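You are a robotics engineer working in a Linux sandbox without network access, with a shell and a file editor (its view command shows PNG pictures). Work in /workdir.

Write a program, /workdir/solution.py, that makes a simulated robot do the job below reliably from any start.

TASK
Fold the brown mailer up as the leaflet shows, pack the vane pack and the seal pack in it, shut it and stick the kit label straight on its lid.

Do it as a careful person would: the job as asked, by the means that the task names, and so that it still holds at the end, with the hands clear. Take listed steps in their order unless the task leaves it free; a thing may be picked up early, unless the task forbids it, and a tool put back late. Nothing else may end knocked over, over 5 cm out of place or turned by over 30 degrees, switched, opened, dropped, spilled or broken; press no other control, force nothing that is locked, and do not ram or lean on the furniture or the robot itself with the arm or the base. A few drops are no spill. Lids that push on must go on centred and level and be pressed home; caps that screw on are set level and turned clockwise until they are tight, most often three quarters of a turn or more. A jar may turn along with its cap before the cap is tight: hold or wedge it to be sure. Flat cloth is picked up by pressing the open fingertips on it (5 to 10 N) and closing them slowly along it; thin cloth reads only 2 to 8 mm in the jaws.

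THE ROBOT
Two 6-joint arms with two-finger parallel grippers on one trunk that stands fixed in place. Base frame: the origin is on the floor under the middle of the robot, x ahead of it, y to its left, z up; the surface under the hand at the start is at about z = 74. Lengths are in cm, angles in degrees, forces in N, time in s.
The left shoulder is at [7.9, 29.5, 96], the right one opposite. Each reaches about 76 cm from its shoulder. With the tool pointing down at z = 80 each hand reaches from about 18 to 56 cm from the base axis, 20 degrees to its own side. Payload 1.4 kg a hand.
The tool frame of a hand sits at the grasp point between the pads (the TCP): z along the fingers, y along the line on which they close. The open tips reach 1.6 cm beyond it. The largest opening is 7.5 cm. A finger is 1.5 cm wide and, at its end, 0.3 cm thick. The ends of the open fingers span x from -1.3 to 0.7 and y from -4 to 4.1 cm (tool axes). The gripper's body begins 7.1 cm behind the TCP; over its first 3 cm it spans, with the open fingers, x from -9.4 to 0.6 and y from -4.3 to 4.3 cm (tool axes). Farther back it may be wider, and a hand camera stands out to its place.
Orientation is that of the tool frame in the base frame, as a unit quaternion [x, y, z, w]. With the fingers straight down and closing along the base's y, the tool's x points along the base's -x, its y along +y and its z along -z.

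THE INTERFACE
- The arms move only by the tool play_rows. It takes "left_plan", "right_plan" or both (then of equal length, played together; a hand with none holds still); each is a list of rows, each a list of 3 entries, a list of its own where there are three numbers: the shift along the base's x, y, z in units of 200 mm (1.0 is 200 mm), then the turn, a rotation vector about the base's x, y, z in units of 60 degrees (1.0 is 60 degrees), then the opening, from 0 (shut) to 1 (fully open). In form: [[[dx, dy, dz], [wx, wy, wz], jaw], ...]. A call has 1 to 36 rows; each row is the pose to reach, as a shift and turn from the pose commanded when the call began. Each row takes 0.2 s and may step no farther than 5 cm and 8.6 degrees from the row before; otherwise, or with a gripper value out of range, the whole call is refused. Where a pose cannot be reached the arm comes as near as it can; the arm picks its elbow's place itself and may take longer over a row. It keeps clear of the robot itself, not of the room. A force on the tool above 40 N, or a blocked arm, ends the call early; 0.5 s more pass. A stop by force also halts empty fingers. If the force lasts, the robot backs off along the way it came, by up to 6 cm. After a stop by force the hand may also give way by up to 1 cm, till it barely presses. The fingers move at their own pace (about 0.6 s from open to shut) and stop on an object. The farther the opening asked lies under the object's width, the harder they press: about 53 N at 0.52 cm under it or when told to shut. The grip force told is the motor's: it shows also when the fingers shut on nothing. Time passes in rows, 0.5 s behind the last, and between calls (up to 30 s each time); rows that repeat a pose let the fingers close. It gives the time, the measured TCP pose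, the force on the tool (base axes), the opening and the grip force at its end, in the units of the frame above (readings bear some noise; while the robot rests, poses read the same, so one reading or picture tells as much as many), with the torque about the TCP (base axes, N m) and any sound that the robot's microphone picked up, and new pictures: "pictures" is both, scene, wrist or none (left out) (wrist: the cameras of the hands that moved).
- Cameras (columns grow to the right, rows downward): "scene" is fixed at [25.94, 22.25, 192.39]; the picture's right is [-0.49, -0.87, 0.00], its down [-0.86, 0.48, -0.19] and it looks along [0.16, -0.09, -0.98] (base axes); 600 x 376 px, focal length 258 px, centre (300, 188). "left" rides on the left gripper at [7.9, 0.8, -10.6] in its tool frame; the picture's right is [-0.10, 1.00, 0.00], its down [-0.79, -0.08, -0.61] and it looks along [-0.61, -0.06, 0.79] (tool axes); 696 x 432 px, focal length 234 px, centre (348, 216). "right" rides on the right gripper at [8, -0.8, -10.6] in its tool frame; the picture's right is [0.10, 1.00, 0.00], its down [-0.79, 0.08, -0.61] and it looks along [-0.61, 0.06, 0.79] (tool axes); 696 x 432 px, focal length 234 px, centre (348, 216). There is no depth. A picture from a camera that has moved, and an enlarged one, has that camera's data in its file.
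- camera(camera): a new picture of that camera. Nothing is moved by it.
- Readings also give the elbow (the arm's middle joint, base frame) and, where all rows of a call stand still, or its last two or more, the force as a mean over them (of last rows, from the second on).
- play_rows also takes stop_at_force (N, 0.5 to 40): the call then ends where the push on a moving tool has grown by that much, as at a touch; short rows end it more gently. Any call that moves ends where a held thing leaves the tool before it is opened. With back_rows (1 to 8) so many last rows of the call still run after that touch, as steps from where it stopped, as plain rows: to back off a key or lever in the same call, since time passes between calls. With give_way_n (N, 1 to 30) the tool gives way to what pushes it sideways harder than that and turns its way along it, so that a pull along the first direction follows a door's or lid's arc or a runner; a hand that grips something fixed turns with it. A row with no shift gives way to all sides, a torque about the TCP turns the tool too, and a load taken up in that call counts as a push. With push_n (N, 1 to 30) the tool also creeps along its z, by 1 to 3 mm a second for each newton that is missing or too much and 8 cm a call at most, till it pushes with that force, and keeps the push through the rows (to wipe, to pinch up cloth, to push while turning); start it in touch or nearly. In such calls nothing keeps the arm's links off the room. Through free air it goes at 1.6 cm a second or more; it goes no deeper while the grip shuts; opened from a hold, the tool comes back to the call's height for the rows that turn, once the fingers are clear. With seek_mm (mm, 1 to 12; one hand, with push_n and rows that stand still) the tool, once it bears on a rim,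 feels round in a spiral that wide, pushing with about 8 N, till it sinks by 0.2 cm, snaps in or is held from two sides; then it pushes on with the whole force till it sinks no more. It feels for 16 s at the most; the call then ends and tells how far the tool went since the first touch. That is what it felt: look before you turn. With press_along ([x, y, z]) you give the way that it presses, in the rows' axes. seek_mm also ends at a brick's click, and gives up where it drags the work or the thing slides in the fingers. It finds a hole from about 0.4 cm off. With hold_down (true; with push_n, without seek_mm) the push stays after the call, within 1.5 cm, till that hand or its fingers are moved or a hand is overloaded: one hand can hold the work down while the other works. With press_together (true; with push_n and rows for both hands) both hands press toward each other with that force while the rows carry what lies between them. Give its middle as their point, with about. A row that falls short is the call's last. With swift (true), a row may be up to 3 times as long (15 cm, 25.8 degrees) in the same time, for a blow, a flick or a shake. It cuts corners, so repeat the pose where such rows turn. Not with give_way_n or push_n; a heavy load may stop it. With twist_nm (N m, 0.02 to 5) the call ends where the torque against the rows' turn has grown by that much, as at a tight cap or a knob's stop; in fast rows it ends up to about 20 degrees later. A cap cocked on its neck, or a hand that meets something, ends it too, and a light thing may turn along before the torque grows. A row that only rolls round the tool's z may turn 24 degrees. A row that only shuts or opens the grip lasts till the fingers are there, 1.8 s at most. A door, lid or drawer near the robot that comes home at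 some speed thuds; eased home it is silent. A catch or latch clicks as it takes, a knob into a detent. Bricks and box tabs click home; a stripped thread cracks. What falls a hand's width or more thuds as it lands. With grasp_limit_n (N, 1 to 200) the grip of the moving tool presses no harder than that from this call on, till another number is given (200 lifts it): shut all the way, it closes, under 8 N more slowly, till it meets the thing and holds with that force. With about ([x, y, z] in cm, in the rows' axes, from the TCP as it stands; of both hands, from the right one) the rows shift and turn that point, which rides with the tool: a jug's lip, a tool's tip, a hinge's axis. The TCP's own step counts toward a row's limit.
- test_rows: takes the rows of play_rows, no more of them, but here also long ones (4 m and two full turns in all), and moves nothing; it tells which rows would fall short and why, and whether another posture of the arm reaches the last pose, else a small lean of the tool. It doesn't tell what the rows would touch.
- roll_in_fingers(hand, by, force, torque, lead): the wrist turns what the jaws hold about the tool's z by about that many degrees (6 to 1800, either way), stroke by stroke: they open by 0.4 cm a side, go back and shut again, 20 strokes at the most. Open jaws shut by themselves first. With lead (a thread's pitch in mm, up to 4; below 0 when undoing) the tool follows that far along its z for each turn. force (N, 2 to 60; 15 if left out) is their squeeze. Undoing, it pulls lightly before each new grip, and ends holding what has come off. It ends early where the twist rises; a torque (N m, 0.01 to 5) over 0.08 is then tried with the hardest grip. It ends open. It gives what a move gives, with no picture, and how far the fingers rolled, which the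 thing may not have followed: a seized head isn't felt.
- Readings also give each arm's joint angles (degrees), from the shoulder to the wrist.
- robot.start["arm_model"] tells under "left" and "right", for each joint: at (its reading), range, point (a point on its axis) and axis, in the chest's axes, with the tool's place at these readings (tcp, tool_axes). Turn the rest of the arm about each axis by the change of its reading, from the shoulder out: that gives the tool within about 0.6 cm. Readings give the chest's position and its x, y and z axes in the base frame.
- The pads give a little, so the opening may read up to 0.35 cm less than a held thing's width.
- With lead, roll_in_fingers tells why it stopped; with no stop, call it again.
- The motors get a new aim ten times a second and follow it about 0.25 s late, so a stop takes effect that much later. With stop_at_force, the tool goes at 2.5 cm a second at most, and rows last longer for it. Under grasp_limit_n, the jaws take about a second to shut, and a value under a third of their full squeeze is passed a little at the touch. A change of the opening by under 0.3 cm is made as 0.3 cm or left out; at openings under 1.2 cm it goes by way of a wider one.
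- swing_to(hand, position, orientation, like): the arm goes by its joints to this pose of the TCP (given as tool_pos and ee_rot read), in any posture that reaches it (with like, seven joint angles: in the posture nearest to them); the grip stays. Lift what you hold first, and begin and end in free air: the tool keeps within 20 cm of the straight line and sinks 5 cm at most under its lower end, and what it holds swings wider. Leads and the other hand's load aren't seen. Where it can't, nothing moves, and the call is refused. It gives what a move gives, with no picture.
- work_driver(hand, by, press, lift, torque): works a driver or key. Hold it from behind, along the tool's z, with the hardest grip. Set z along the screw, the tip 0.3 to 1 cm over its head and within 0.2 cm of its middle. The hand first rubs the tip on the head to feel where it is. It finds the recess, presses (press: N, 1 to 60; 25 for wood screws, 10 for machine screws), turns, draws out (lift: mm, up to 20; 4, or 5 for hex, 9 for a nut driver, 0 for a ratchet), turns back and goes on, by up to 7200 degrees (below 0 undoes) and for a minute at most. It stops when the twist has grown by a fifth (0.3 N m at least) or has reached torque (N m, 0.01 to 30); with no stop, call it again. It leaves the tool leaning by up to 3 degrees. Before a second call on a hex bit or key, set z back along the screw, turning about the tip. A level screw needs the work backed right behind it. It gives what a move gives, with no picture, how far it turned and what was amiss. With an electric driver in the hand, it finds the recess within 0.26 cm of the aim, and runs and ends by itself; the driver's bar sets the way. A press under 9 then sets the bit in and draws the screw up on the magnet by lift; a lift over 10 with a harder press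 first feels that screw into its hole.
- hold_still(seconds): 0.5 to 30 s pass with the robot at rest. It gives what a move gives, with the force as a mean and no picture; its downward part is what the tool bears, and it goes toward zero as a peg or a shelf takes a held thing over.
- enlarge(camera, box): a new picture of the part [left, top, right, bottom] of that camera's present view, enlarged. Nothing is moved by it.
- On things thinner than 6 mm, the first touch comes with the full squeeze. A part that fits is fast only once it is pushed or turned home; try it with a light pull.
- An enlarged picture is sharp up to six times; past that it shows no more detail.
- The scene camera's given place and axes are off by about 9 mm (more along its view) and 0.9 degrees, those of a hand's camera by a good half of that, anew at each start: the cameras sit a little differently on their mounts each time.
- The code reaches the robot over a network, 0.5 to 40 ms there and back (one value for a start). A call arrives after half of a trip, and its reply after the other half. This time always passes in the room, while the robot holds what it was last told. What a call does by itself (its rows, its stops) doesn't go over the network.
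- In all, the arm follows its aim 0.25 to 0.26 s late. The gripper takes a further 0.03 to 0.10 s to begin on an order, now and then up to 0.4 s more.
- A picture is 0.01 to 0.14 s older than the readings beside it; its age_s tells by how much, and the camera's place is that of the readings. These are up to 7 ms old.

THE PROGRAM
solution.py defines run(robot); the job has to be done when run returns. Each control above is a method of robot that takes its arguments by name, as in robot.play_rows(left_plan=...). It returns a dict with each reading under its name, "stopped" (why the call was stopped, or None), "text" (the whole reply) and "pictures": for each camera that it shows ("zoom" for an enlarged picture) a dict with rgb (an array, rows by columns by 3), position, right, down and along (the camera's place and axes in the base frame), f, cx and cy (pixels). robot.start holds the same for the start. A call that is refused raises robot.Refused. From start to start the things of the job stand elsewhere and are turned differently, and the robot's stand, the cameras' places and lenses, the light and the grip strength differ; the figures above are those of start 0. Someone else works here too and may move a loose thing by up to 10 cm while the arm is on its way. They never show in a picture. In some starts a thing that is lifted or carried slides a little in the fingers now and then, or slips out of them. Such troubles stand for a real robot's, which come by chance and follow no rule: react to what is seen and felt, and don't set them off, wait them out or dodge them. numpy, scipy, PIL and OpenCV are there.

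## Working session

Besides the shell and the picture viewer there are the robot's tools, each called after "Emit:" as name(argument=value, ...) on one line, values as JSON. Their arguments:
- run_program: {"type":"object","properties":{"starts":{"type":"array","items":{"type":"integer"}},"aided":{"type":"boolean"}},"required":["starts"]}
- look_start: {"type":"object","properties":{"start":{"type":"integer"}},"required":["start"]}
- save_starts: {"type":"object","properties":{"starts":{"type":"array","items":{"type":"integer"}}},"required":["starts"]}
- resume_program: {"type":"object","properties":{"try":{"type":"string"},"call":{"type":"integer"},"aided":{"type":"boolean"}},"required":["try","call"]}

Start 0 reads:
clock: 0.0
left_tool_pos: [31.76, 22.93, 98.88]
left_ee_rot: [0.0, 1.0, -0.001, -0.008]
left_contact_force: [-0.4, 0.0, -0.7]
left_ft_torque: [-0.01, 0.02, 0.0]
left_grip_width: 7.5
left_grasp_force: 0.1
left_joint angles: [13.0, 9.0, 0.0, 93.0, 78.9, 89.7, 13.0]
left_elbow: [12.0, 28.61, 122.09]
right_tool_pos: [28.39, -43.28, 101.66]
right_ee_rot: [0.002, 1.0, -0.007, 0.003]
right_contact_force: [0.6, -0.2, -0.4]
right_ft_torque: [-0.02, 0.02, -0.01]
right_grip_width: 7.5
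right_grasp_force: 0.1
right_joint angles: [-26.1, 5.8, 0.0, 90.1, 83.5, 90.6, -25.9]
right_elbow: [10.19, -32.0, 122.3]
chest position: [-0.01, 0.0, 96.0]
chest axes: [[1.0, 0.0, 0.0], [0.0, 1.0, 0.0], [0.0, 0.0, 1.0]]
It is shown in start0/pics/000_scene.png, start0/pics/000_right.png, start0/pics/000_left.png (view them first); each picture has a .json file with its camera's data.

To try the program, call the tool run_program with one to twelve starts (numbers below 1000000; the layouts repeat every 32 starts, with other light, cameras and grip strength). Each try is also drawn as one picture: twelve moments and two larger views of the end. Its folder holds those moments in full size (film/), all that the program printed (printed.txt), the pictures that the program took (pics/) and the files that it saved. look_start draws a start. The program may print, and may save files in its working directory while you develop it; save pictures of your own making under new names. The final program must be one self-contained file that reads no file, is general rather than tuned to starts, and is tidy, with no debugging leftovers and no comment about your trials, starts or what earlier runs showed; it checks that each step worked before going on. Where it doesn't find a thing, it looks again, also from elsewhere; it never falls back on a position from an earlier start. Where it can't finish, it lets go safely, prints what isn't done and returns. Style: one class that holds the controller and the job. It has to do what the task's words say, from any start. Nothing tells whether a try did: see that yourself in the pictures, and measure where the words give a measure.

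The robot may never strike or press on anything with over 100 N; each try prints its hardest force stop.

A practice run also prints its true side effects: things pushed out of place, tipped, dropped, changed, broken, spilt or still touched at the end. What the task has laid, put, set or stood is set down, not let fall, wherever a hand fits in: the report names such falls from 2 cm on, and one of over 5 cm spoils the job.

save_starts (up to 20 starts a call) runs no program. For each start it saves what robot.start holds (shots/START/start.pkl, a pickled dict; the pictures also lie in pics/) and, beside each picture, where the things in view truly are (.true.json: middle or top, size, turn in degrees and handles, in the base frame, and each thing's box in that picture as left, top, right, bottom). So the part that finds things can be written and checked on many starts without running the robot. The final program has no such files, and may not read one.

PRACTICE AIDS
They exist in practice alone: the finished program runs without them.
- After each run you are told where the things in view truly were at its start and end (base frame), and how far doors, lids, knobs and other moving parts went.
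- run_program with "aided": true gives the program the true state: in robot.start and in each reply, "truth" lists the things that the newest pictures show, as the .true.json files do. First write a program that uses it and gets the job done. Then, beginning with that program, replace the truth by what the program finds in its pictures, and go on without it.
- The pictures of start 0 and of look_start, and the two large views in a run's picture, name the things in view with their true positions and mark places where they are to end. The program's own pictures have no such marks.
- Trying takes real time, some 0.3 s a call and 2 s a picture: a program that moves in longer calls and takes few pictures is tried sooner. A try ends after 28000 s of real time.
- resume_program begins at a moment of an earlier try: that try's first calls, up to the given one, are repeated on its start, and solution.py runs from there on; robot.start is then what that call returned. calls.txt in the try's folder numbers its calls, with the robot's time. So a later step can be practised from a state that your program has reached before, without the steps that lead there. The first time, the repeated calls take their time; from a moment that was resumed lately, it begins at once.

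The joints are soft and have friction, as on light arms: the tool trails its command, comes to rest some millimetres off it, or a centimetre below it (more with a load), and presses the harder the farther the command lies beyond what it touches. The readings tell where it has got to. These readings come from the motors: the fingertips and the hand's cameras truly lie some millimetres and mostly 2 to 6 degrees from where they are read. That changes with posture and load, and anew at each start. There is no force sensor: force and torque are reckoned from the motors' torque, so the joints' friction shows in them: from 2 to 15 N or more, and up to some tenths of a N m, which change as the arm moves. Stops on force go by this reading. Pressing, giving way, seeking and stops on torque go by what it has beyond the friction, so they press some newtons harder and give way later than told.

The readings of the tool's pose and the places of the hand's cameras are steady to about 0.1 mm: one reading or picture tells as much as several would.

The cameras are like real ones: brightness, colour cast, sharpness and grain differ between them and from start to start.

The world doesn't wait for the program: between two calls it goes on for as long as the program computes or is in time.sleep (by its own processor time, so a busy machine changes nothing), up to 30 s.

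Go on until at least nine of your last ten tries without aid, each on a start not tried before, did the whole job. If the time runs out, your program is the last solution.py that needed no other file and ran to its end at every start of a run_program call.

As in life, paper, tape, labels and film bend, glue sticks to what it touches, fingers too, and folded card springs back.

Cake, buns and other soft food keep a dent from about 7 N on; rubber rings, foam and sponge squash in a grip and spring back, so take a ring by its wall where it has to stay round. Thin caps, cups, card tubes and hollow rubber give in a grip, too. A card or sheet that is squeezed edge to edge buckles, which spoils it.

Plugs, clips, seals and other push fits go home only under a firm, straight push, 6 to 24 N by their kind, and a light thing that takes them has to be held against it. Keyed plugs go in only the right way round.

```bash
cd /workdir && ls -laR . | head -50 && cat start0/pics/*.json; nproc; free -g; python3 -V; pip list 2>/dev/null | head -60
```

```text
.:
total 16
drwxr-xr-x  4 agent agent 4096 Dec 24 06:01 .
drwxr-xr-x 22 root  root  4096 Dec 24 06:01 ..
drwxr-xr-x  2 agent agent 4096 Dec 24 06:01 pics
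drwxr-xr-x  3 agent agent 4096 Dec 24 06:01 start0

./pics:
total 8
drwxr-xr-x 2 agent agent 4096 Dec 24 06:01 .
drwxr-xr-x 4 agent agent 4096 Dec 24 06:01 ..

./start0:
total 12
drwxr-xr-x 3 agent agent 4096 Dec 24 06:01 .
drwxr-xr-x 4 agent agent 4096 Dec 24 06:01 ..
drwxr-xr-x 2 agent agent 4096 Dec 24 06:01 pics

./start0/pics:
total 1312
drwxr-xr-x 2 agent agent   4096 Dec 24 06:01 .
drwxr-xr-x 3 agent agent   4096 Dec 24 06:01 ..
-rw-r--r-- 1 agent agent    195 Jan  1  1970 000_left.json
-rw-r--r-- 1 agent agent 478020 Jan  1  1970 000_left.png
-rw-r--r-- 1 agent agent    196 Jan  1  1970 000_right.json
-rw-r--r-- 1 agent agent 461689 Jan  1  1970 000_right.png
-rw-r--r-- 1 agent agent    193 Jan  1  1970 000_scene.json
-rw-r--r-- 1 agent agent 377667 Jan  1  1970 000_scene.png
{"position": [23.94, 23.74, 109.61], "right": [0.0972, 0.9952, -0.0045], "down": [0.7965, -0.0751, 0.5999], "along": [0.5968, -0.0619, -0.8], "f": 234.3, "cx": 348.0, "cy": 216.0, "age_s": 0.041}{"position": [20.38, -43.9, 112.17], "right": [-0.0942, 0.9955, -0.0146], "down": [0.7838, 0.0832, 0.6155], "along": [0.6138, 0.0465, -0.788], "f": 234.3, "cx": 348.0, "cy": 216.0, "age_s": 0.036}{"position": [25.94, 22.25, 192.39], "right": [-0.4856, -0.8742, 0.0], "down": [-0.859, 0.4772, -0.1853], "along": [0.162, -0.09, -0.9827], "f": 258.3, "cx": 300.0, "cy": 188.0, "age_s": 0.029}2
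               total        used        free      shared  buff/cache   available
Mem:               3           0           3           0           0           3
Swap:              0           0           0
Python 3.13.15
```

View /workdir/start0/pics/000_scene.png

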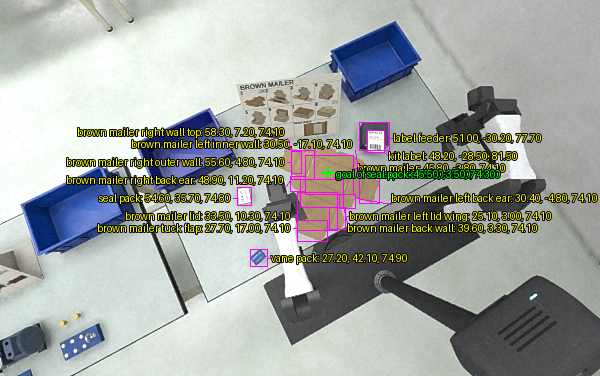

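View /workdir/start0/pics/000_right.png

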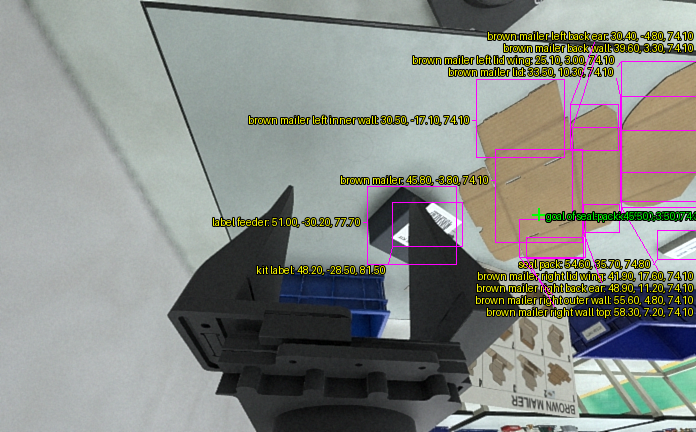

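View /workdir/start0/pics/000_left.png

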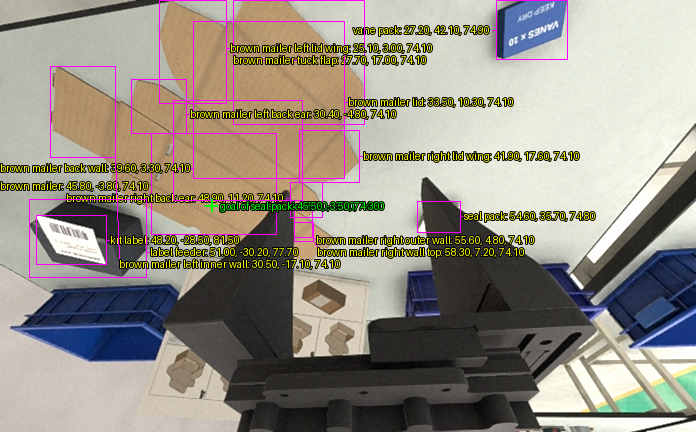

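Emit:
save_starts(starts=[0,1,2,3,4,5,6,7,8,9,10,11,12,13,14,15])

```text
shots/0: start.pkl, pics/000_scene.true.json, pics/000_right.true.json, pics/000_left.true.json
shots/1: start.pkl, pics/000_scene.true.json, pics/000_right.true.json, pics/000_left.true.json
shots/2: start.pkl, pics/000_scene.true.json, pics/000_right.true.json, pics/000_left.true.json
shots/3: start.pkl, pics/000_scene.true.json, pics/000_right.true.json, pics/000_left.true.json
shots/4: start.pkl, pics/000_scene.true.json, pics/000_right.true.json, pics/000_left.true.json
shots/5: start.pkl, pics/000_scene.true.json, pics/000_right.true.json, pics/000_left.true.json
shots/6: start.pkl, pics/000_scene.true.json, pics/000_right.true.json, pics/000_left.true.json
shots/7: start.pkl, pics/000_scene.true.json, pics/000_right.true.json, pics/000_left.true.json
shots/8: start.pkl, pics/000_scene.true.json, pics/000_right.true.json, pics/000_left.true.json
shots/9: start.pkl, pics/000_scene.true.json, pics/000_right.true.json, pics/000_left.true.json
shots/10: start.pkl, pics/000_scene.true.json, pics/000_right.true.json, pics/000_left.true.json
shots/11: start.pkl, pics/000_scene.true.json, pics/000_right.true.json, pics/000_left.true.json
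shots/12: start.pkl, pics/000_scene.true.json, pics/000_right.true.json, pics/000_left.true.json
shots/13: start.pkl, pics/000_scene.true.json, pics/000_right.true.json, pics/000_left.true.json
shots/14: start.pkl, pics/000_scene.true.json, pics/000_right.true.json, pics/000_left.true.json
shots/15: start.pkl, pics/000_scene.true.json, pics/000_right.true.json, pics/000_left.true.json
```

```bash
cd /workdir && python3 -c "
import numpy, scipy, cv2, PIL; print(numpy.__version__, scipy.__version__, cv2.__version__, PIL.__version__)
try:
    import matplotlib; print('mpl')
except Exception as e: print(e)
try:
    import mujoco; print('mj')
except Exception as e: print(e)
"; ls shots shots/0 shots/0/pics; cat shots/0/pics/*scene*.true.json
```

```text
2.3.5 1.16.1 4.12.0 12.3.0
No module named 'matplotlib'
mj
shots:
0
1
10
11
12
13
14
15
2
3
4
5
6
7
8
9

shots/0:
pics
start.pkl

shots/0/pics:
000_left.json
000_left.png
000_left.true.json
000_right.json
000_right.png
000_right.true.json
000_scene.json
000_scene.png
000_scene.true.json
{"time_s": 0.0, "things": [{"name": "brown mailer", "centre": [45.8, -3.8, 74.1], "size": [19.6, 12.3, 0.3], "yaw": 41.0, "tilt": 0, "foot_top_z": [74.0, 74.3], "box": [305, 155, 353, 194]}, {"name": "vane pack", "centre": [27.2, 42.1, 74.9], "size": [5.8, 4.6, 1.8], "yaw": -76.0, "tilt": 0, "foot_top_z": [74.0, 75.8], "box": [250, 249, 267, 266]}, {"name": "brown mailer inside", "top": [45.5, -3.5, 74.3], "size": [15.2, 9.6], "yaw": 41.0}, {"name": "seal pack", "centre": [54.6, 35.7, 74.8], "size": [7.0, 5.2, 1.7], "yaw": -16.0, "tilt": 0, "foot_top_z": [74.0, 75.7], "box": [237, 187, 251, 205]}, {"name": "kit label", "centre": [48.2, -28.5, 81.5], "size": [7.6, 10.0, 0.0], "yaw": -121.0, "tilt": 0, "foot_top_z": [81.4, 81.6], "box": [367, 130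, 384, 152]}, {"name": "brown mailer tuck flap", "centre": [27.7, 17.0, 74.1], "handles": [[26.3, 18.6, 74.1]], "moves": "turns", "axis": [0.75, 0.66, 0.0], "pivot": [29.6, 14.8, 74.1], "now": -0.0, "shut_open": [90.0, 0.0], "box": [297, 220, 327, 241]}, {"name": "brown mailer right lid wing", "centre": [41.9, 17.6, 74.1], "handles": [[42.8, 20.2, 74.1]], "moves": "turns", "axis": [0.66, -0.75, 0.0], "pivot": [40.2, 15.9, 74.1], "now": 0.0, "shut_open": [90.0, 0.0]}, {"name": "brown mailer lid", "centre": [33.5, 10.3, 74.1], "moves": "turns", "axis": [0.75, 0.66, 0.0], "pivot": [37.5, 5.8, 74.1], "now": -0.0, "shut_open": [90.0, 0.0], "box": [297, 192, 337, 230]}, {"name": "brown mailer right back ear", "centre": [48.9, 11.2, 74.1], "handles": [[50.8, 12.4, 74.1]], "moves": "turns", "axis": [0.66, -0.75, 0.0], "pivot": [46.7, 9.6, 74.1], "now": 0.0, "shut_open": [90.0, 0.0], "box": [290, 176, 305, 191]}, {"name": "brown mailer left lid wing", "centre": [25.1, 3.0, 74.1], "handles": [[22.4, 2.4, 74.1]], "moves": "turns", "axis": [-0.66, 0.75, 0.0], "pivot": [27.1, 4.4, 74.1], "now": 0.0, "shut_open": [90.0, 0.0], "box": [329, 207, 345, 229]}, {"name": "brown mailer back wall", "centre": [39.6, 3.3, 74.1], "moves": "turns", "axis": [0.75, 0.66, 0.0], "pivot": [41.7, 0.9, 74.1], "now": -0.0, "shut_open": [90.0, 0.0], "box": [300, 179, 343, 207]}, {"name": "label feeder", "centre": [51.0, -30.2, 77.7], "size": [12.0, 11.8, 7.5], "yaw": -121.0, "tilt": 0, "foot_top_z": [74.0, 81.5], "box": [359, 122, 389, 150]}, {"name": "brown mailer left back ear", "centre": [30.4, -4.8, 74.1], "handles": [[29.0, -6.6, 74.1]], "moves": "turns", "axis": [-0.66, 0.75, 0.0], "pivot": [32.4, -2.9, 74.1], "now": 0.0, "shut_open": [90.0, 0.0], "box": [339, 194, 355, 208]}, {"name": "brown mailer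 left inner wall", "centre": [30.5, -17.1, 74.1], "handles": [[28.7, -18.6, 74.1]], "moves": "turns", "axis": [-0.66, 0.75, 0.0], "pivot": [32.9, -15.0, 74.1], "now": 0.0, "shut_open": [90.0, 0.0], "box": [359, 176, 379, 203]}, {"name": "brown mailer right outer wall", "centre": [55.6, 4.8, 74.1], "moves": "turns", "axis": [0.66, -0.75, 0.0], "pivot": [53.2, 2.7, 74.1], "now": 0.0, "shut_open": [90.0, 0.0], "box": [291, 150, 314, 179]}, {"name": "brown mailer right wall top", "centre": [58.3, 7.2, 74.1], "moves": "turns", "axis": [0.66, -0.75, 0.0], "pivot": [58.1, 6.9, 74.1], "now": 0.0, "shut_open": [90.0, 0.0], "box": [291, 151, 301, 173]}]}
```

```bash
cd /workdir && cat > dump.py <<'E'
import json,sys,glob,pickle
def allthings(s):
    d={}
    for f in sorted(glob.glob(f'shots/{s}/pics/*.true.json')):
        for t in json.load(open(f))['things']:
            d.setdefault(t['name'],t)
    return d
if __name__=='__main__':
    for s in range(16):
        d=allthings(s)
        print('---',s)
        for n,t in d.items():
            if 'moves' not in t: print('  ',n,t.get('centre',t.get('top')),t['size'],t['yaw'])
E
python3 dump.py; python3 -c "
import pickle
d=pickle.load(open('shots/0/start.pkl','rb'))
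for k,v in d.items():
    if k=='pictures':
        for c,p in v.items(): print(c,{a:(b.shape if a=='rgb' else b) for a,b in p.items()})
    else: print(k,repr(v))
"
```

```text
--- 0
   brown mailer [45.8, -3.8, 74.1] [19.6, 12.3, 0.3] 41.0
   vane pack [27.2, 42.1, 74.9] [5.8, 4.6, 1.8] -76.0
   brown mailer inside [45.5, -3.5, 74.3] [15.2, 9.6] 41.0
   seal pack [54.6, 35.7, 74.8] [7.0, 5.2, 1.7] -16.0
   kit label [48.2, -28.5, 81.5] [7.6, 10.0, 0.0] -121.0
   label feeder [51.0, -30.2, 77.7] [12.0, 11.8, 7.5] -121.0
--- 1
   brown mailer [45.1, 13.5, 74.1] [19.6, 12.3, 0.3] -56.0
   vane pack [35.9, 47.1, 74.9] [5.8, 4.6, 1.8] 18.0
   brown mailer inside [45.4, 13.7, 74.3] [15.2, 9.6] -56.0
   seal pack [46.4, 50.1, 74.8] [7.0, 5.2, 1.7] -76.0
   kit label [37.8, -20.1, 81.5] [7.6, 10.0, 0.0] -71.0
   label feeder [40.9, -19.0, 77.7] [12.0, 11.8, 7.5] -71.0
--- 2
   brown mailer [34.1, 1.3, 74.1] [19.6, 12.3, 0.3] -71.0
   vane pack [30.5, 42.8, 74.9] [5.8, 4.6, 1.8] -9.0
   brown mailer inside [34.4, 1.4, 74.3] [15.2, 9.6] -71.0
   seal pack [33.1, 32.8, 74.8] [7.0, 5.2, 1.7] 112.0
   kit label [36.0, -33.1, 81.5] [7.6, 10.0, 0.0] -69.0
--- 3
   brown mailer [41.6, 1.1, 74.1] [19.6, 12.3, 0.3] -24.0
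   vane pack [36.5, 34.0, 74.9] [5.8, 4.6, 1.8] -152.0
   brown mailer inside [41.8, 1.5, 74.3] [15.2, 9.6] -24.0
   seal pack [53.9, 39.1, 74.8] [7.0, 5.2, 1.7] -122.0
   kit label [29.6, -37.2, 81.5] [7.6, 10.0, 0.0] -76.0
   label feeder [32.8, -36.4, 77.7] [12.0, 11.8, 7.5] -76.0
--- 4
   brown mailer [45.4, -2.4, 74.1] [19.6, 12.3, 0.3] -125.0
   vane pack [37.0, 27.0, 74.9] [5.8, 4.6, 1.8] -117.0
   brown mailer inside [45.8, -2.6, 74.3] [15.2, 9.6] -125.0
   seal pack [53.0, 33.7, 74.8] [7.0, 5.2, 1.7] 84.0
   kit label [58.9, -37.8, 81.5] [7.6, 10.0, 0.0] -95.0
--- 5
   brown mailer [38.9, -1.4, 74.1] [19.6, 12.3, 0.3] -93.0
   vane pack [37.3, 35.7, 74.9] [5.8, 4.6, 1.8] -81.0
   brown mailer inside [39.3, -1.4, 74.3] [15.2, 9.6] -93.0
   seal pack [53.7, 22.4, 74.8] [7.0, 5.2, 1.7] 74.0
   kit label [55.7, -31.2, 81.5] [7.6, 10.0, 0.0] -119.0
--- 6
   brown mailer [40.9, 10.3, 74.1] [19.6, 12.3, 0.3] -135.0
   vane pack [38.0, 33.5, 74.9] [5.8, 4.6, 1.8] 63.0
   brown mailer inside [41.1, 10.0, 74.3] [15.2, 9.6] -135.0
   seal pack [26.7, 31.8, 74.8] [7.0, 5.2, 1.7] -102.0
   kit label [44.7, -30.3, 81.5] [7.6, 10.0, 0.0] -97.0
--- 7
   brown mailer [47.1, -5.3, 74.1] [19.6, 12.3, 0.3] -39.0
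   vane pack [31.1, 20.5, 74.9] [5.8, 4.6, 1.8] -42.0
   brown mailer inside [47.3, -5.0, 74.3] [15.2, 9.6] -39.0
   seal pack [37.2, 34.2, 74.8] [7.0, 5.2, 1.7] -23.0
   kit label [49.5, -36.8, 81.5] [7.6, 10.0, 0.0] -78.0
--- 8
   brown mailer [43.8, 7.1, 74.1] [19.6, 12.3, 0.3] -4.0
   vane pack [26.2, 28.6, 74.9] [5.8, 4.6, 1.8] -146.0
   brown mailer inside [43.9, 7.5, 74.3] [15.2, 9.6] -4.0
   seal pack [40.2, 48.1, 74.8] [7.0, 5.2, 1.7] -45.0
   kit label [37.5, -16.1, 81.5] [7.6, 10.0, 0.0] -111.0
   label feeder [40.6, -17.3, 77.7] [12.0, 11.8, 7.5] -111.0
--- 9
   brown mailer [45.4, 6.8, 74.1] [19.6, 12.3, 0.3] -4.0
   vane pack [38.3, 47.9, 74.9] [5.8, 4.6, 1.8] -159.0
   brown mailer inside [45.5, 7.2, 74.3] [15.2, 9.6] -4.0
   seal pack [53.5, 42.7, 74.8] [7.0, 5.2, 1.7] 60.0
   kit label [63.0, -16.5, 81.5] [7.6, 10.0, 0.0] -86.0
--- 10
   brown mailer [46.4, -2.4, 74.1] [19.6, 12.3, 0.3] 102.0
   vane pack [33.3, 27.0, 74.9] [5.8, 4.6, 1.8] 134.0
   brown mailer inside [46.0, -2.5, 74.3] [15.2, 9.6] 102.0
   seal pack [59.0, 37.4, 74.8] [7.0, 5.2, 1.7] -146.0
   kit label [51.3, -32.4, 81.5] [7.6, 10.0, 0.0] -91.0
--- 11
   brown mailer [36.5, 9.1, 74.1] [19.6, 12.3, 0.3] -98.0
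   vane pack [37.4, 39.6, 74.9] [5.8, 4.6, 1.8] -164.0
   brown mailer inside [36.9, 9.1, 74.3] [15.2, 9.6] -98.0
   seal pack [52.8, 51.4, 74.8] [7.0, 5.2, 1.7] -48.0
   kit label [53.8, -24.7, 81.5] [7.6, 10.0, 0.0] -62.0
--- 12
   brown mailer [40.5, 12.7, 74.1] [19.6, 12.3, 0.3] 106.0
   vane pack [61.4, 30.2, 74.9] [5.8, 4.6, 1.8] 91.0
   brown mailer inside [40.1, 12.6, 74.3] [15.2, 9.6] 106.0
   seal pack [43.7, 44.6, 74.8] [7.0, 5.2, 1.7] -40.0
   kit label [38.1, -24.8, 81.5] [7.6, 10.0, 0.0] -85.0
   label feeder [41.4, -24.5, 77.7] [12.0, 11.8, 7.5] -85.0
--- 13
   brown mailer [29.0, 14.0, 74.1] [19.6, 12.3, 0.3] -84.0
   vane pack [50.4, 36.4, 74.9] [5.8, 4.6, 1.8] 33.0
   brown mailer inside [29.4, 14.0, 74.3] [15.2, 9.6] -84.0
   seal pack [38.8, 51.7, 74.8] [7.0, 5.2, 1.7] -45.0
   kit label [56.1, -12.7, 81.5] [7.6, 10.0, 0.0] -81.0
--- 14
   brown mailer [34.0, -7.3, 74.1] [19.6, 12.3, 0.3] -105.0
   vane pack [35.7, 29.0, 74.9] [5.8, 4.6, 1.8] -91.0
   brown mailer inside [34.3, -7.4, 74.3] [15.2, 9.6] -105.0
   seal pack [48.8, 18.3, 74.8] [7.0, 5.2, 1.7] -97.0
   kit label [50.8, -35.1, 81.5] [7.6, 10.0, 0.0] -103.0
--- 15
   brown mailer [37.9, 6.2, 74.1] [19.6, 12.3, 0.3] -164.0
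   vane pack [36.6, 42.5, 74.9] [5.8, 4.6, 1.8] 104.0
   brown mailer inside [38.0, 5.9, 74.3] [15.2, 9.6] -164.0
   seal pack [58.6, 24.3, 74.8] [7.0, 5.2, 1.7] 58.0
   kit label [44.2, -32.0, 81.5] [7.6, 10.0, 0.0] -90.0
stopped None
text 'clock: 0.0\nleft_tool_pos: [31.76, 22.93, 98.88]\nleft_ee_rot: [0.0, 1.0, -0.001, -0.008]\nleft_contact_force: [-0.4, 0.0, -0.7]\nleft_ft_torque: [-0.01, 0.02, 0.0]\nleft_grip_width: 7.5\nleft_grasp_force: 0.1\nleft_joint angles: [13.0, 9.0, 0.0, 93.0, 78.9, 89.7, 13.0]\nleft_elbow: [12.0, 28.61, 122.09]\nright_tool_pos: [28.39, -43.28, 101.66]\nright_ee_rot: [0.002, 1.0, -0.007, 0.003]\nright_contact_force: [0.6, -0.2, -0.4]\nright_ft_torque: [-0.02, 0.02, -0.01]\nright_grip_width: 7.5\nright_grasp_force: 0.1\nright_joint angles: [-26.1, 5.8, 0.0, 90.1, 83.5, 90.6, -25.9]\nright_elbow: [10.19, -32.0, 122.3]\nchest position: [-0.01, 0.0, 96.0]\nchest axes: [[1.0, 0.0, 0.0], [0.0, 1.0, 0.0], [0.0, 0.0, 1.0]]'
clock 0.0
left_tool_pos [31.76, 22.93, 98.88]
left_ee_rot [0.0, 1.0, -0.001, -0.008]
left_contact_force [-0.4, 0.0, -0.7]
left_ft_torque [-0.01, 0.02, 0.0]
left_grip_width 7.5
left_grasp_force 0.1
left_joint angles [13.0, 9.0, 0.0, 93.0, 78.9, 89.7, 13.0]
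left_elbow [12.0, 28.61, 122.09]
right_tool_pos [28.39, -43.28, 101.66]
right_ee_rot [0.002, 1.0, -0.007, 0.003]
right_contact_force [0.6, -0.2, -0.4]
right_ft_torque [-0.02, 0.02, -0.01]
right_grip_width 7.5
right_grasp_force 0.1
right_joint angles [-26.1, 5.8, 0.0, 90.1, 83.5, 90.6, -25.9]
right_elbow [10.19, -32.0, 122.3]
chest position [-0.01, 0.0, 96.0]
chest axes [[1.0, 0.0, 0.0], [0.0, 1.0, 0.0], [0.0, 0.0, 1.0]]
scene {'position': array([ 25.94,  22.25, 192.39]), 'right': array([-0.4856, -0.8742,  0.    ]), 'down': array([-0.859 ,  0.4772, -0.1853]), 'along': array([ 0.162 , -0.09  , -0.9827]), 'f': 258.3, 'cx': 300.0, 'cy': 188.0, 'age_s': 0.029, 'rgb': (376, 600, 3)}
right {'position': array([ 20.38, -43.9 , 112.17]), 'right': array([-0.0942,  0.9955, -0.0146]), 'down': array([0.7838, 0.0832, 0.6155]), 'along': array([ 0.6138,  0.0465, -0.788 ]), 'f': 234.3, 'cx': 348.0, 'cy': 216.0, 'age_s': 0.036, 'rgb': (432, 696, 3)}
left {'position': array([ 23.94,  23.74, 109.61]), 'right': array([ 0.0972,  0.9952, -0.0045]), 'down': array([ 0.7965, -0.0751,  0.5999]), 'along': array([ 0.5968, -0.0619, -0.8   ]), 'f': 234.3, 'cx': 348.0, 'cy': 216.0, 'age_s': 0.041, 'rgb': (432, 696, 3)}
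arm_model {'left': {'at': [13.01, 9.03, 0.0, 92.97, 78.87, 89.67, 13.01], 'range': [[-148.0, 173.0], [-88.0, 118.0], [0.0, 0.0], [2.0, 175.0], [-88.0, 88.0], [2.0, 178.0], [-118.0, 118.0]], 'point': [[6.0, 30.0, -4.09], [7.95, 29.55, 0.0], [7.95, 29.55, 0.0], [11.99, 28.61, 26.07], [36.55, 22.94, 26.84], [40.29, 22.07, 19.38], [36.38, 22.96, 15.92]], 'axis': [[0.0, 0.0, -1.0], [0.2252, 0.9743, 0.0], [0.0, 0.0, 0.0], [0.2252, 0.9743, 0.0], [0.2252, 0.9743, 0.0], [0.9742, -0.2252, -0.0153], [0.0162, 0.0022, 0.9999]], 'slides': [False, False, False, False, False, False, False], 'tcp': [31.77, 22.93, 2.89], 'tool_axes': [[-0.9999, 0.0, 0.0162], [0.0, 1.0, -0.0022], [-0.0162, -0.0022, -0.9999]]}, 'right': {'at': [-26.08, 5.78, 0.0, 90.12, 83.49, 90.58, -25.89], 'range': [[-148.0, 173.0], [-88.0, 118.0], [0.0, 0.0], [2.0, 175.0], [-88.0, 88.0], [2.0, 178.0], [-118.0, 118.0]], 'point': [[6.0, -30.0, -4.09], [7.8, -30.88, 0.0], [7.8, -30.88, 0.0], [10.19, -32.05, 26.27], [32.63, -43.03, 29.71], [36.24, -44.8, 22.36], [32.71, -43.12, 18.79]], 'axis': [[0.0, 0.0, 1.0], [0.4397, 0.8982, 0.0], [0.0, 0.0, 0.0], [0.4397, 0.8982, 0.0], [0.4397, 0.8982, 0.0], [-0.8981, 0.4396, -0.0105], [0.005, -0.0137, -0.9999]], 'slides': [False, False, False, False, False, False, False], 'tcp': [28.38, -43.28, 5.66], 'tool_axes': [[-1.0, 0.0034, -0.005], [0.0035, 0.9999, -0.0137], [0.005, -0.0137, -0.9999]]}}
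```

```bash
cd /workdir && python3 -c "
from PIL import Image
ims=[Image.open(f'shots/{s}/pics/000_scene.png') for s in range(12)]
W=Image.new('RGB',(1800,376*4))
for i,im in enumerate(ims): W.paste(im,(600*(i%3),376*(i//3)))
W.save('m.png')
"
```

```text
(no output)
```

View /workdir/m.png

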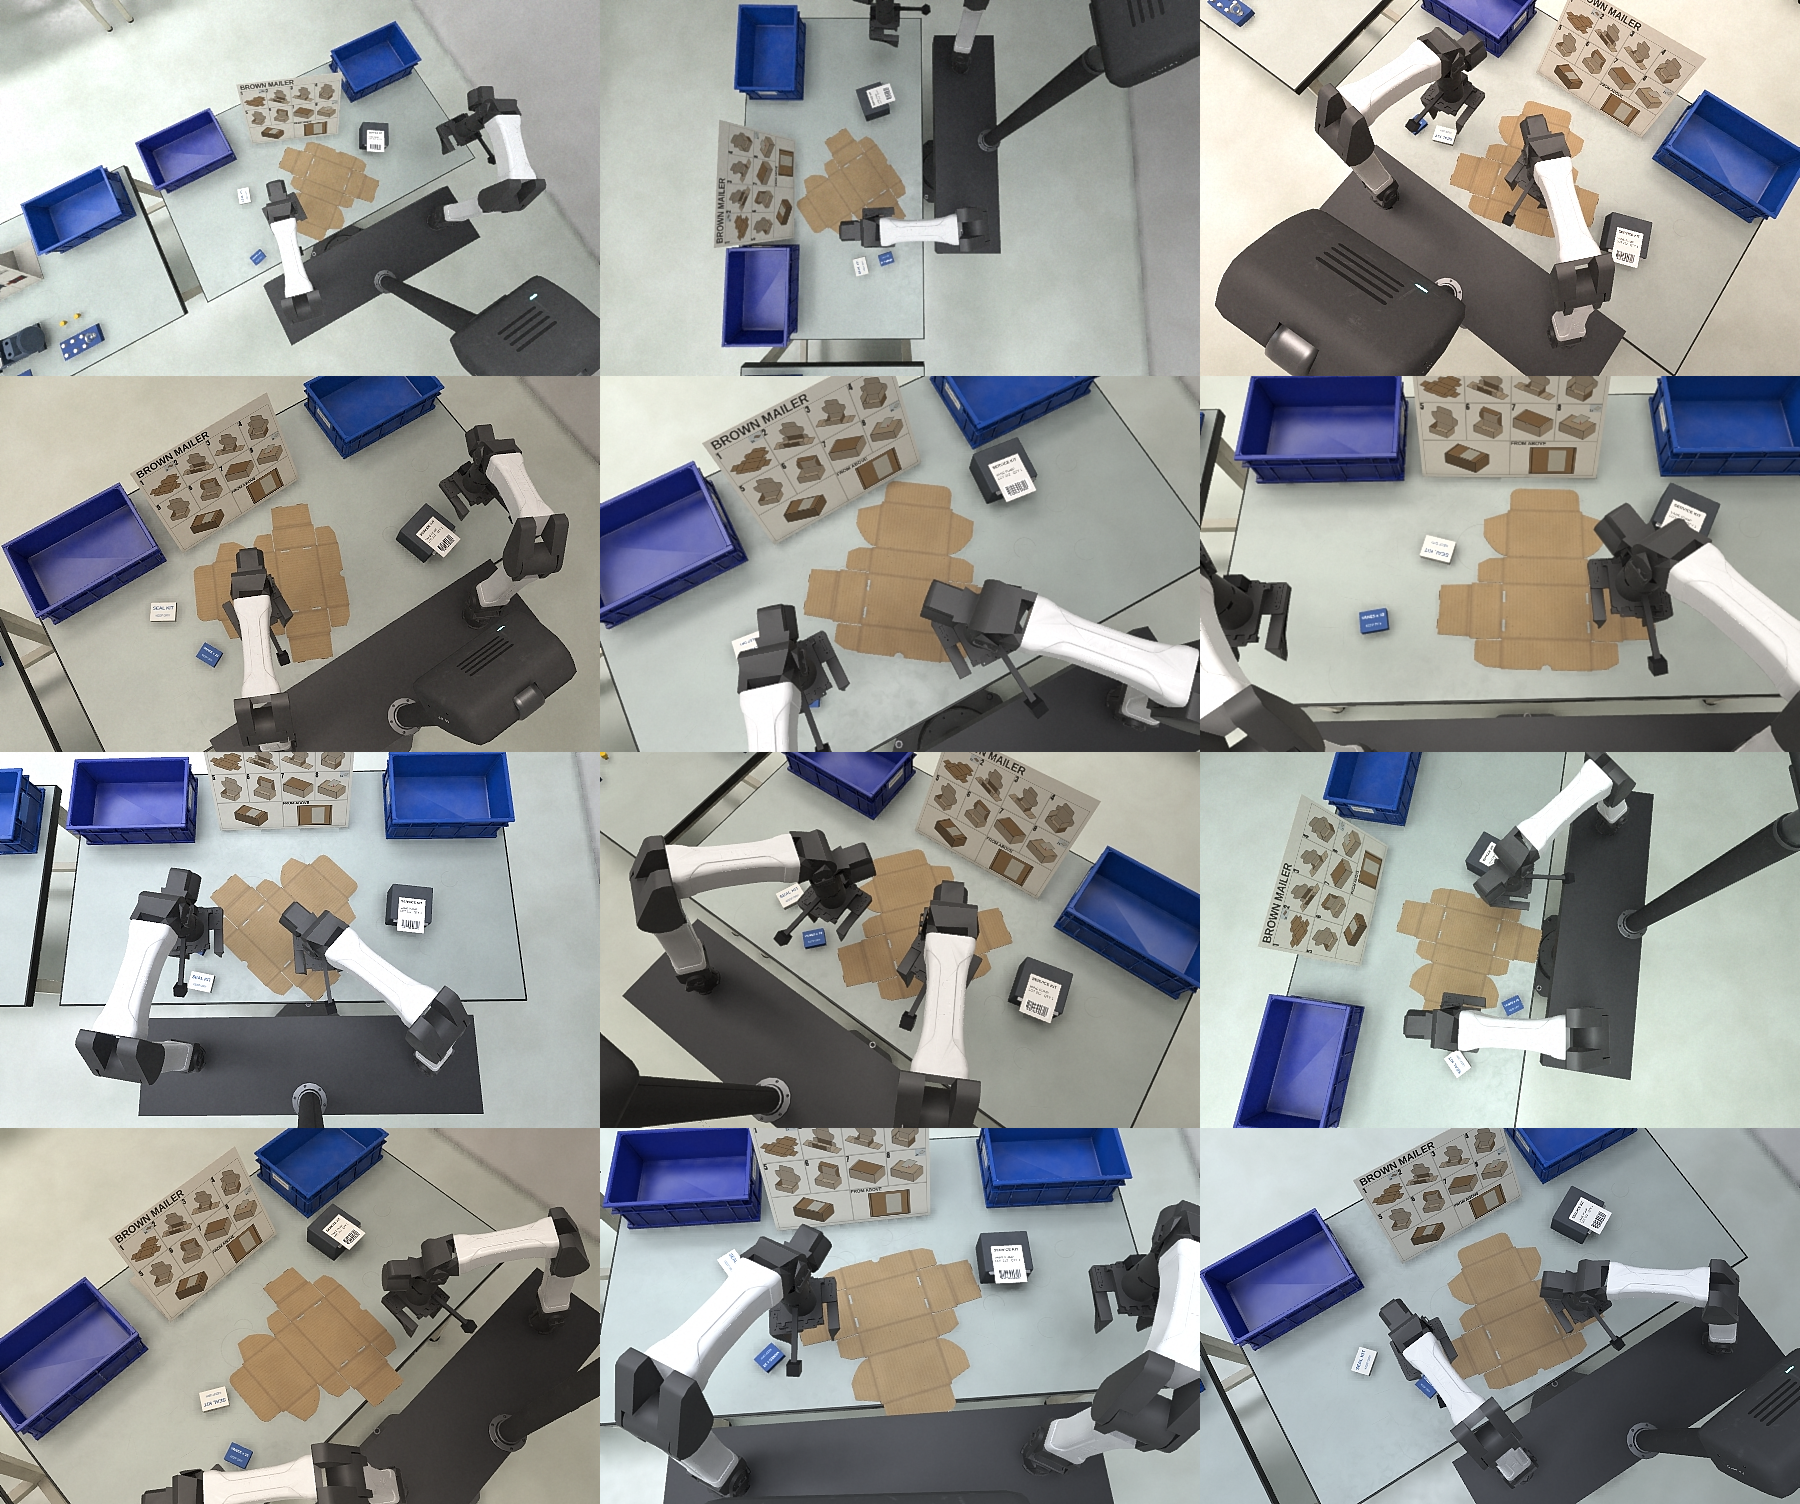

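```bash
cd /workdir && cat > solution.py <<'E'
import numpy as np, json
def run(robot):
    r=robot.camera(camera='scene')
    print(r['text'])
    print(json.dumps(r.get('truth'))[:6000])
    for b in ([105,35,345,180],[110,70,230,145],[200,35,320,110],[150,90,270,165],[220,70,340,145],[190,110,310,185]):
        r=robot.enlarge(camera='scene',box=b)
        print(r['text'], r['pictures'].keys(), {k:(v.shape if k=='rgb' else v) for k,v in r['pictures']['zoom'].items()})
E
```

```text
(no output)
```

Emit:
run_program(starts=[4], aided=true)

```text
start 4: the program ran to its end; ended at 0 s after 7 calls; force stops 0; side effects: none; picture: runs/002_start4/film.png
truly, at the start (base frame, cm): brown mailer middle [45.4, -2.4, 74.1], turned -125.0 degrees; vane pack middle [37.0, 27.0, 74.9], turned -117.0 degrees; brown mailer inside top [45.8, -2.6, 74.3], turned -125.0 degrees; seal pack middle [53.0, 33.7, 74.8], turned 84.0 degrees; kit label middle [58.9, -37.8, 81.5], turned -95.0 degrees; brown mailer left front ear middle [44.8, 13.0, 74.1], turned to -0.0 degrees (shut 90.0, open 0.0); brown mailer right front ear middle [30.8, -7.2, 74.1], turned to -0.0 degrees (shut 90.0, open 0.0); brown mailer front wall middle [37.7, 2.9, 74.1], turned to 0.0 degrees (shut 90.0, open 0.0); brown mailer right wall top middle [36.0, -16.1, 74.1], turned to 0.0 degrees (shut 90.0, open 0.0); brown mailer right outer wall middle [38.0, -13.2, 74.1], turned to 0.0 degrees (shut 90.0, open 0.0); brown mailer right inner wall middle [33.9, -19.0, 74.1], turned to 0.0 degrees (shut 90.0, open 0.0); brown mailer left outer wall middle [52.9, 8.4, 74.1], turned to 0.0 degrees (shut 90.0, open 0.0); brown mailer left wall top middle [54.9, 11.3, 74.1], turned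 to 0.0 degrees (shut 90.0, open 0.0); brown mailer left inner wall middle [56.9, 14.2, 74.1], turned to 0.0 degrees (shut 90.0, open 0.0); brown mailer right back ear middle [46.1, -17.7, 74.1], turned to 0.0 degrees (shut 90.0, open 0.0); brown mailer back wall middle [53.2, -7.7, 74.1], turned to -0.0 degrees (shut 90.0, open 0.0)
truly, at the end (base frame, cm): brown mailer middle [45.4, -2.4, 74.1], turned -125.0 degrees; vane pack middle [37.0, 27.0, 74.9], turned -117.0 degrees; brown mailer inside top [45.8, -2.6, 74.3], turned -125.0 degrees; seal pack middle [53.0, 33.7, 74.8], turned 84.0 degrees; kit label middle [58.9, -37.8, 81.5], turned -95.0 degrees; brown mailer left front ear middle [44.8, 13.0, 74.1], turned to -0.0 degrees (shut 90.0, open 0.0); brown mailer right front ear middle [30.8, -7.2, 74.1], turned to -0.0 degrees (shut 90.0, open 0.0); brown mailer front wall middle [37.7, 2.9, 74.1], turned to 0.0 degrees (shut 90.0, open 0.0); brown mailer right wall top middle [36.0, -16.1, 74.1], turned to 0.0 degrees (shut 90.0, open 0.0); brown mailer right outer wall middle [38.0, -13.2, 74.1], turned to 0.0 degrees (shut 90.0, open 0.0); brown mailer right inner wall middle [33.9, -19.0, 74.1], turned to 0.0 degrees (shut 90.0, open 0.0); brown mailer left outer wall middle [52.9, 8.4, 74.1], turned to 0.0 degrees (shut 90.0, open 0.0); brown mailer left wall top middle [54.9, 11.3, 74.1], turned to 0.0 degrees (shut 90.0, open 0.0); brown mailer left inner wall middle [56.9, 14.2, 74.1], turned to 0.0 degrees (shut 90.0, open 0.0); brown mailer right back ear middle [46.1, -17.7, 74.1], turned to 0.0 degrees (shut 90.0, open 0.0); brown mailer back wall middle [53.2, -7.7, 74.1], turned to -0.0 degrees (shut 90.0, open 0.0)
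truly, parts that move: brown mailer left front ear turns from 90 (shut) to 0 (open) degrees: -0 at the start, -0 to -0 on the way, -0 at the end; brown mailer right front ear turns from 90 (shut) to 0 (open) degrees: -0 at the start, -0 to -0 on the way, -0 at the end; brown mailer front wall turns from 90 (shut) to 0 (open) degrees: 0 at the start, 0 to 0 on the way, 0 at the end; brown mailer right wall top turns from 90 (shut) to 0 (open) degrees: 0 at the start, 0 to 0 on the way, 0 at the end; brown mailer right outer wall turns from 90 (shut) to 0 (open) degrees: 0 at the start, 0 to 0 on the way, 0 at the end; brown mailer right inner wall turns from 90 (shut) to 0 (open) degrees: 0 at the start, 0 to 0 on the way, 0 at the end; brown mailer left outer wall turns from 90 (shut) to 0 (open) degrees: 0 at the start, 0 to 0 on the way, 0 at the end; brown mailer left wall top turns from 90 (shut) to 0 (open) degrees: 0 at the start, 0 to 0 on the way, 0 at the end
 14.2, 74.1], "handles": [[58.3, 16.2, 74.1]], "moves": "turns", "axis": [0.82, -0.57, 0.0], "pivot": [55.1, 11.6, 74.1], "now": 0.0, "shut_open": [90.0, 0.0]}, {"name": "brown mailer right back ear", "centre": [46.1, -17.7, 74.1], "handles": [[44.5, -19.3, 74.1]], "moves": "turns", "axis": [-0.82, 0.57, 0.0], "pivot": [47.8, -15.6, 74.1], "now": 0.0, "shut_open": [90.0, 0.0]}, {"name": "brown mailer back wall", "centre": [53.2, -7.7, 74.1], "moves": "turns", "axis": [-0.57, -0.82, 0.0], "pivot": [50.5, -5.9, 74.1], "now": -0.0, "shut_open": [90.0, 0.0]}]
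2.50 times; it has an f, cx and cy of its own dict_keys(['zoom']) {'position': array([ 29.9 ,   5.73, 180.09]), 'right': array([-0.4673, -0.8841,  0.    ]), 'down': array([-0.8556,  0.4523, -0.2519]), 'along': array([ 0.2227, -0.1177, -0.9677]), 'f': 1141.3, 'cx': 487.5, 'cy': 389.2, 'age_s': 0.031, 'rgb': (376, 600, 3)}
5.00 times; it has an f, cx and cy of its own dict_keys(['zoom']) {'position': array([ 29.9 ,   5.73, 180.09]), 'right': array([-0.4673, -0.8841,  0.    ]), 'down': array([-0.8556,  0.4523, -0.2519]), 'along': array([ 0.2227, -0.1177, -0.9677]), 'f': 2282.6, 'cx': 950.0, 'cy': 590.5, 'age_s': 0.041, 'rgb': (376, 600, 3)}
5.00 times; it has an f, cx and cy of its own dict_keys(['zoom']) {'position': array([ 29.9 ,   5.73, 180.09]), 'right': array([-0.4673, -0.8841,  0.    ]), 'down': array([-0.8556,  0.4523, -0.2519]), 'along': array([ 0.2227, -0.1177, -0.9677]), 'f': 2282.6, 'cx': 500.0, 'cy': 765.5, 'age_s': 0.027, 'rgb': (376, 600, 3)}
5.00 times; it has an f, cx and cy of its own dict_keys(['zoom']) {'position': array([ 29.9 ,   5.73, 180.09]), 'right': array([-0.4673, -0.8841,  0.    ]), 'down': array([-0.8556,  0.4523, -0.2519]), 'along': array([ 0.2227, -0.1177, -0.9677]), 'f': 2282.6, 'cx': 750.0, 'cy': 490.5, 'age_s': 0.047, 'rgb': (376, 600, 3)}
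5.00 times; it has an f, cx and cy of its own dict_keys(['zoom']) {'position': array([ 29.9 ,   5.73, 180.09]), 'right': array([-0.4673, -0.8841,  0.    ]), 'down': array([-0.8556,  0.4523, -0.2519]), 'along': array([ 0.2227, -0.1177, -0.9677]), 'f': 2282.6, 'cx': 400.0, 'cy': 590.5, 'age_s': 0.024, 'rgb': (376, 600, 3)}
5.00 times; it has an f, cx and cy of its own dict_keys(['zoom']) {'position': array([ 29.9 ,   5.73, 180.09]), 'right': array([-0.4673, -0.8841,  0.    ]), 'down': array([-0.8556,  0.4523, -0.2519]), 'along': array([ 0.2227, -0.1177, -0.9677]), 'f': 2282.6, 'cx': 550.0, 'cy': 390.5, 'age_s': 0.034, 'rgb': (376, 600, 3)}
```

```bash
cd /workdir && ls -R runs/002_start4 | head -50; cat runs/002_start4/calls.txt; python3 -c "
from PIL import Image
import glob
fs=sorted(glob.glob('runs/002_start4/pics/*zoom*.png'))
ims=[Image.open(f) for f in fs]
W=Image.new('RGB',(1800,376*2))
for i,im in enumerate(ims): W.paste(im,(600*(i%3),376*(i//3)))
W.save('m.png')
"
```

```text
runs/002_start4:
calls.txt
film
film.png
pics
printed.txt
solution.py

runs/002_start4/film:
00_0s.png
01_0s.png
02_0s.png
03_0s.png
04_0s.png
05_0s.png
06_0s.png
07_0s.png
08_0s.png
09_0s.png
10_0s.png
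11_0s.png

runs/002_start4/pics:
000_left.json
000_left.png
000_right.json
000_right.png
000_scene.json
000_scene.png
001_scene.json
001_scene.png
002_zoom.json
002_zoom.png
003_zoom.json
003_zoom.png
004_zoom.json
004_zoom.png
005_zoom.json
005_zoom.png
006_zoom.json
006_zoom.png
007_zoom.json
007_zoom.png
1 0.0 s camera
2 0.1 s enlarge
3 0.1 s enlarge
4 0.1 s enlarge
5 0.1 s enlarge
6 0.1 s enlarge
7 0.1 s enlarge
```

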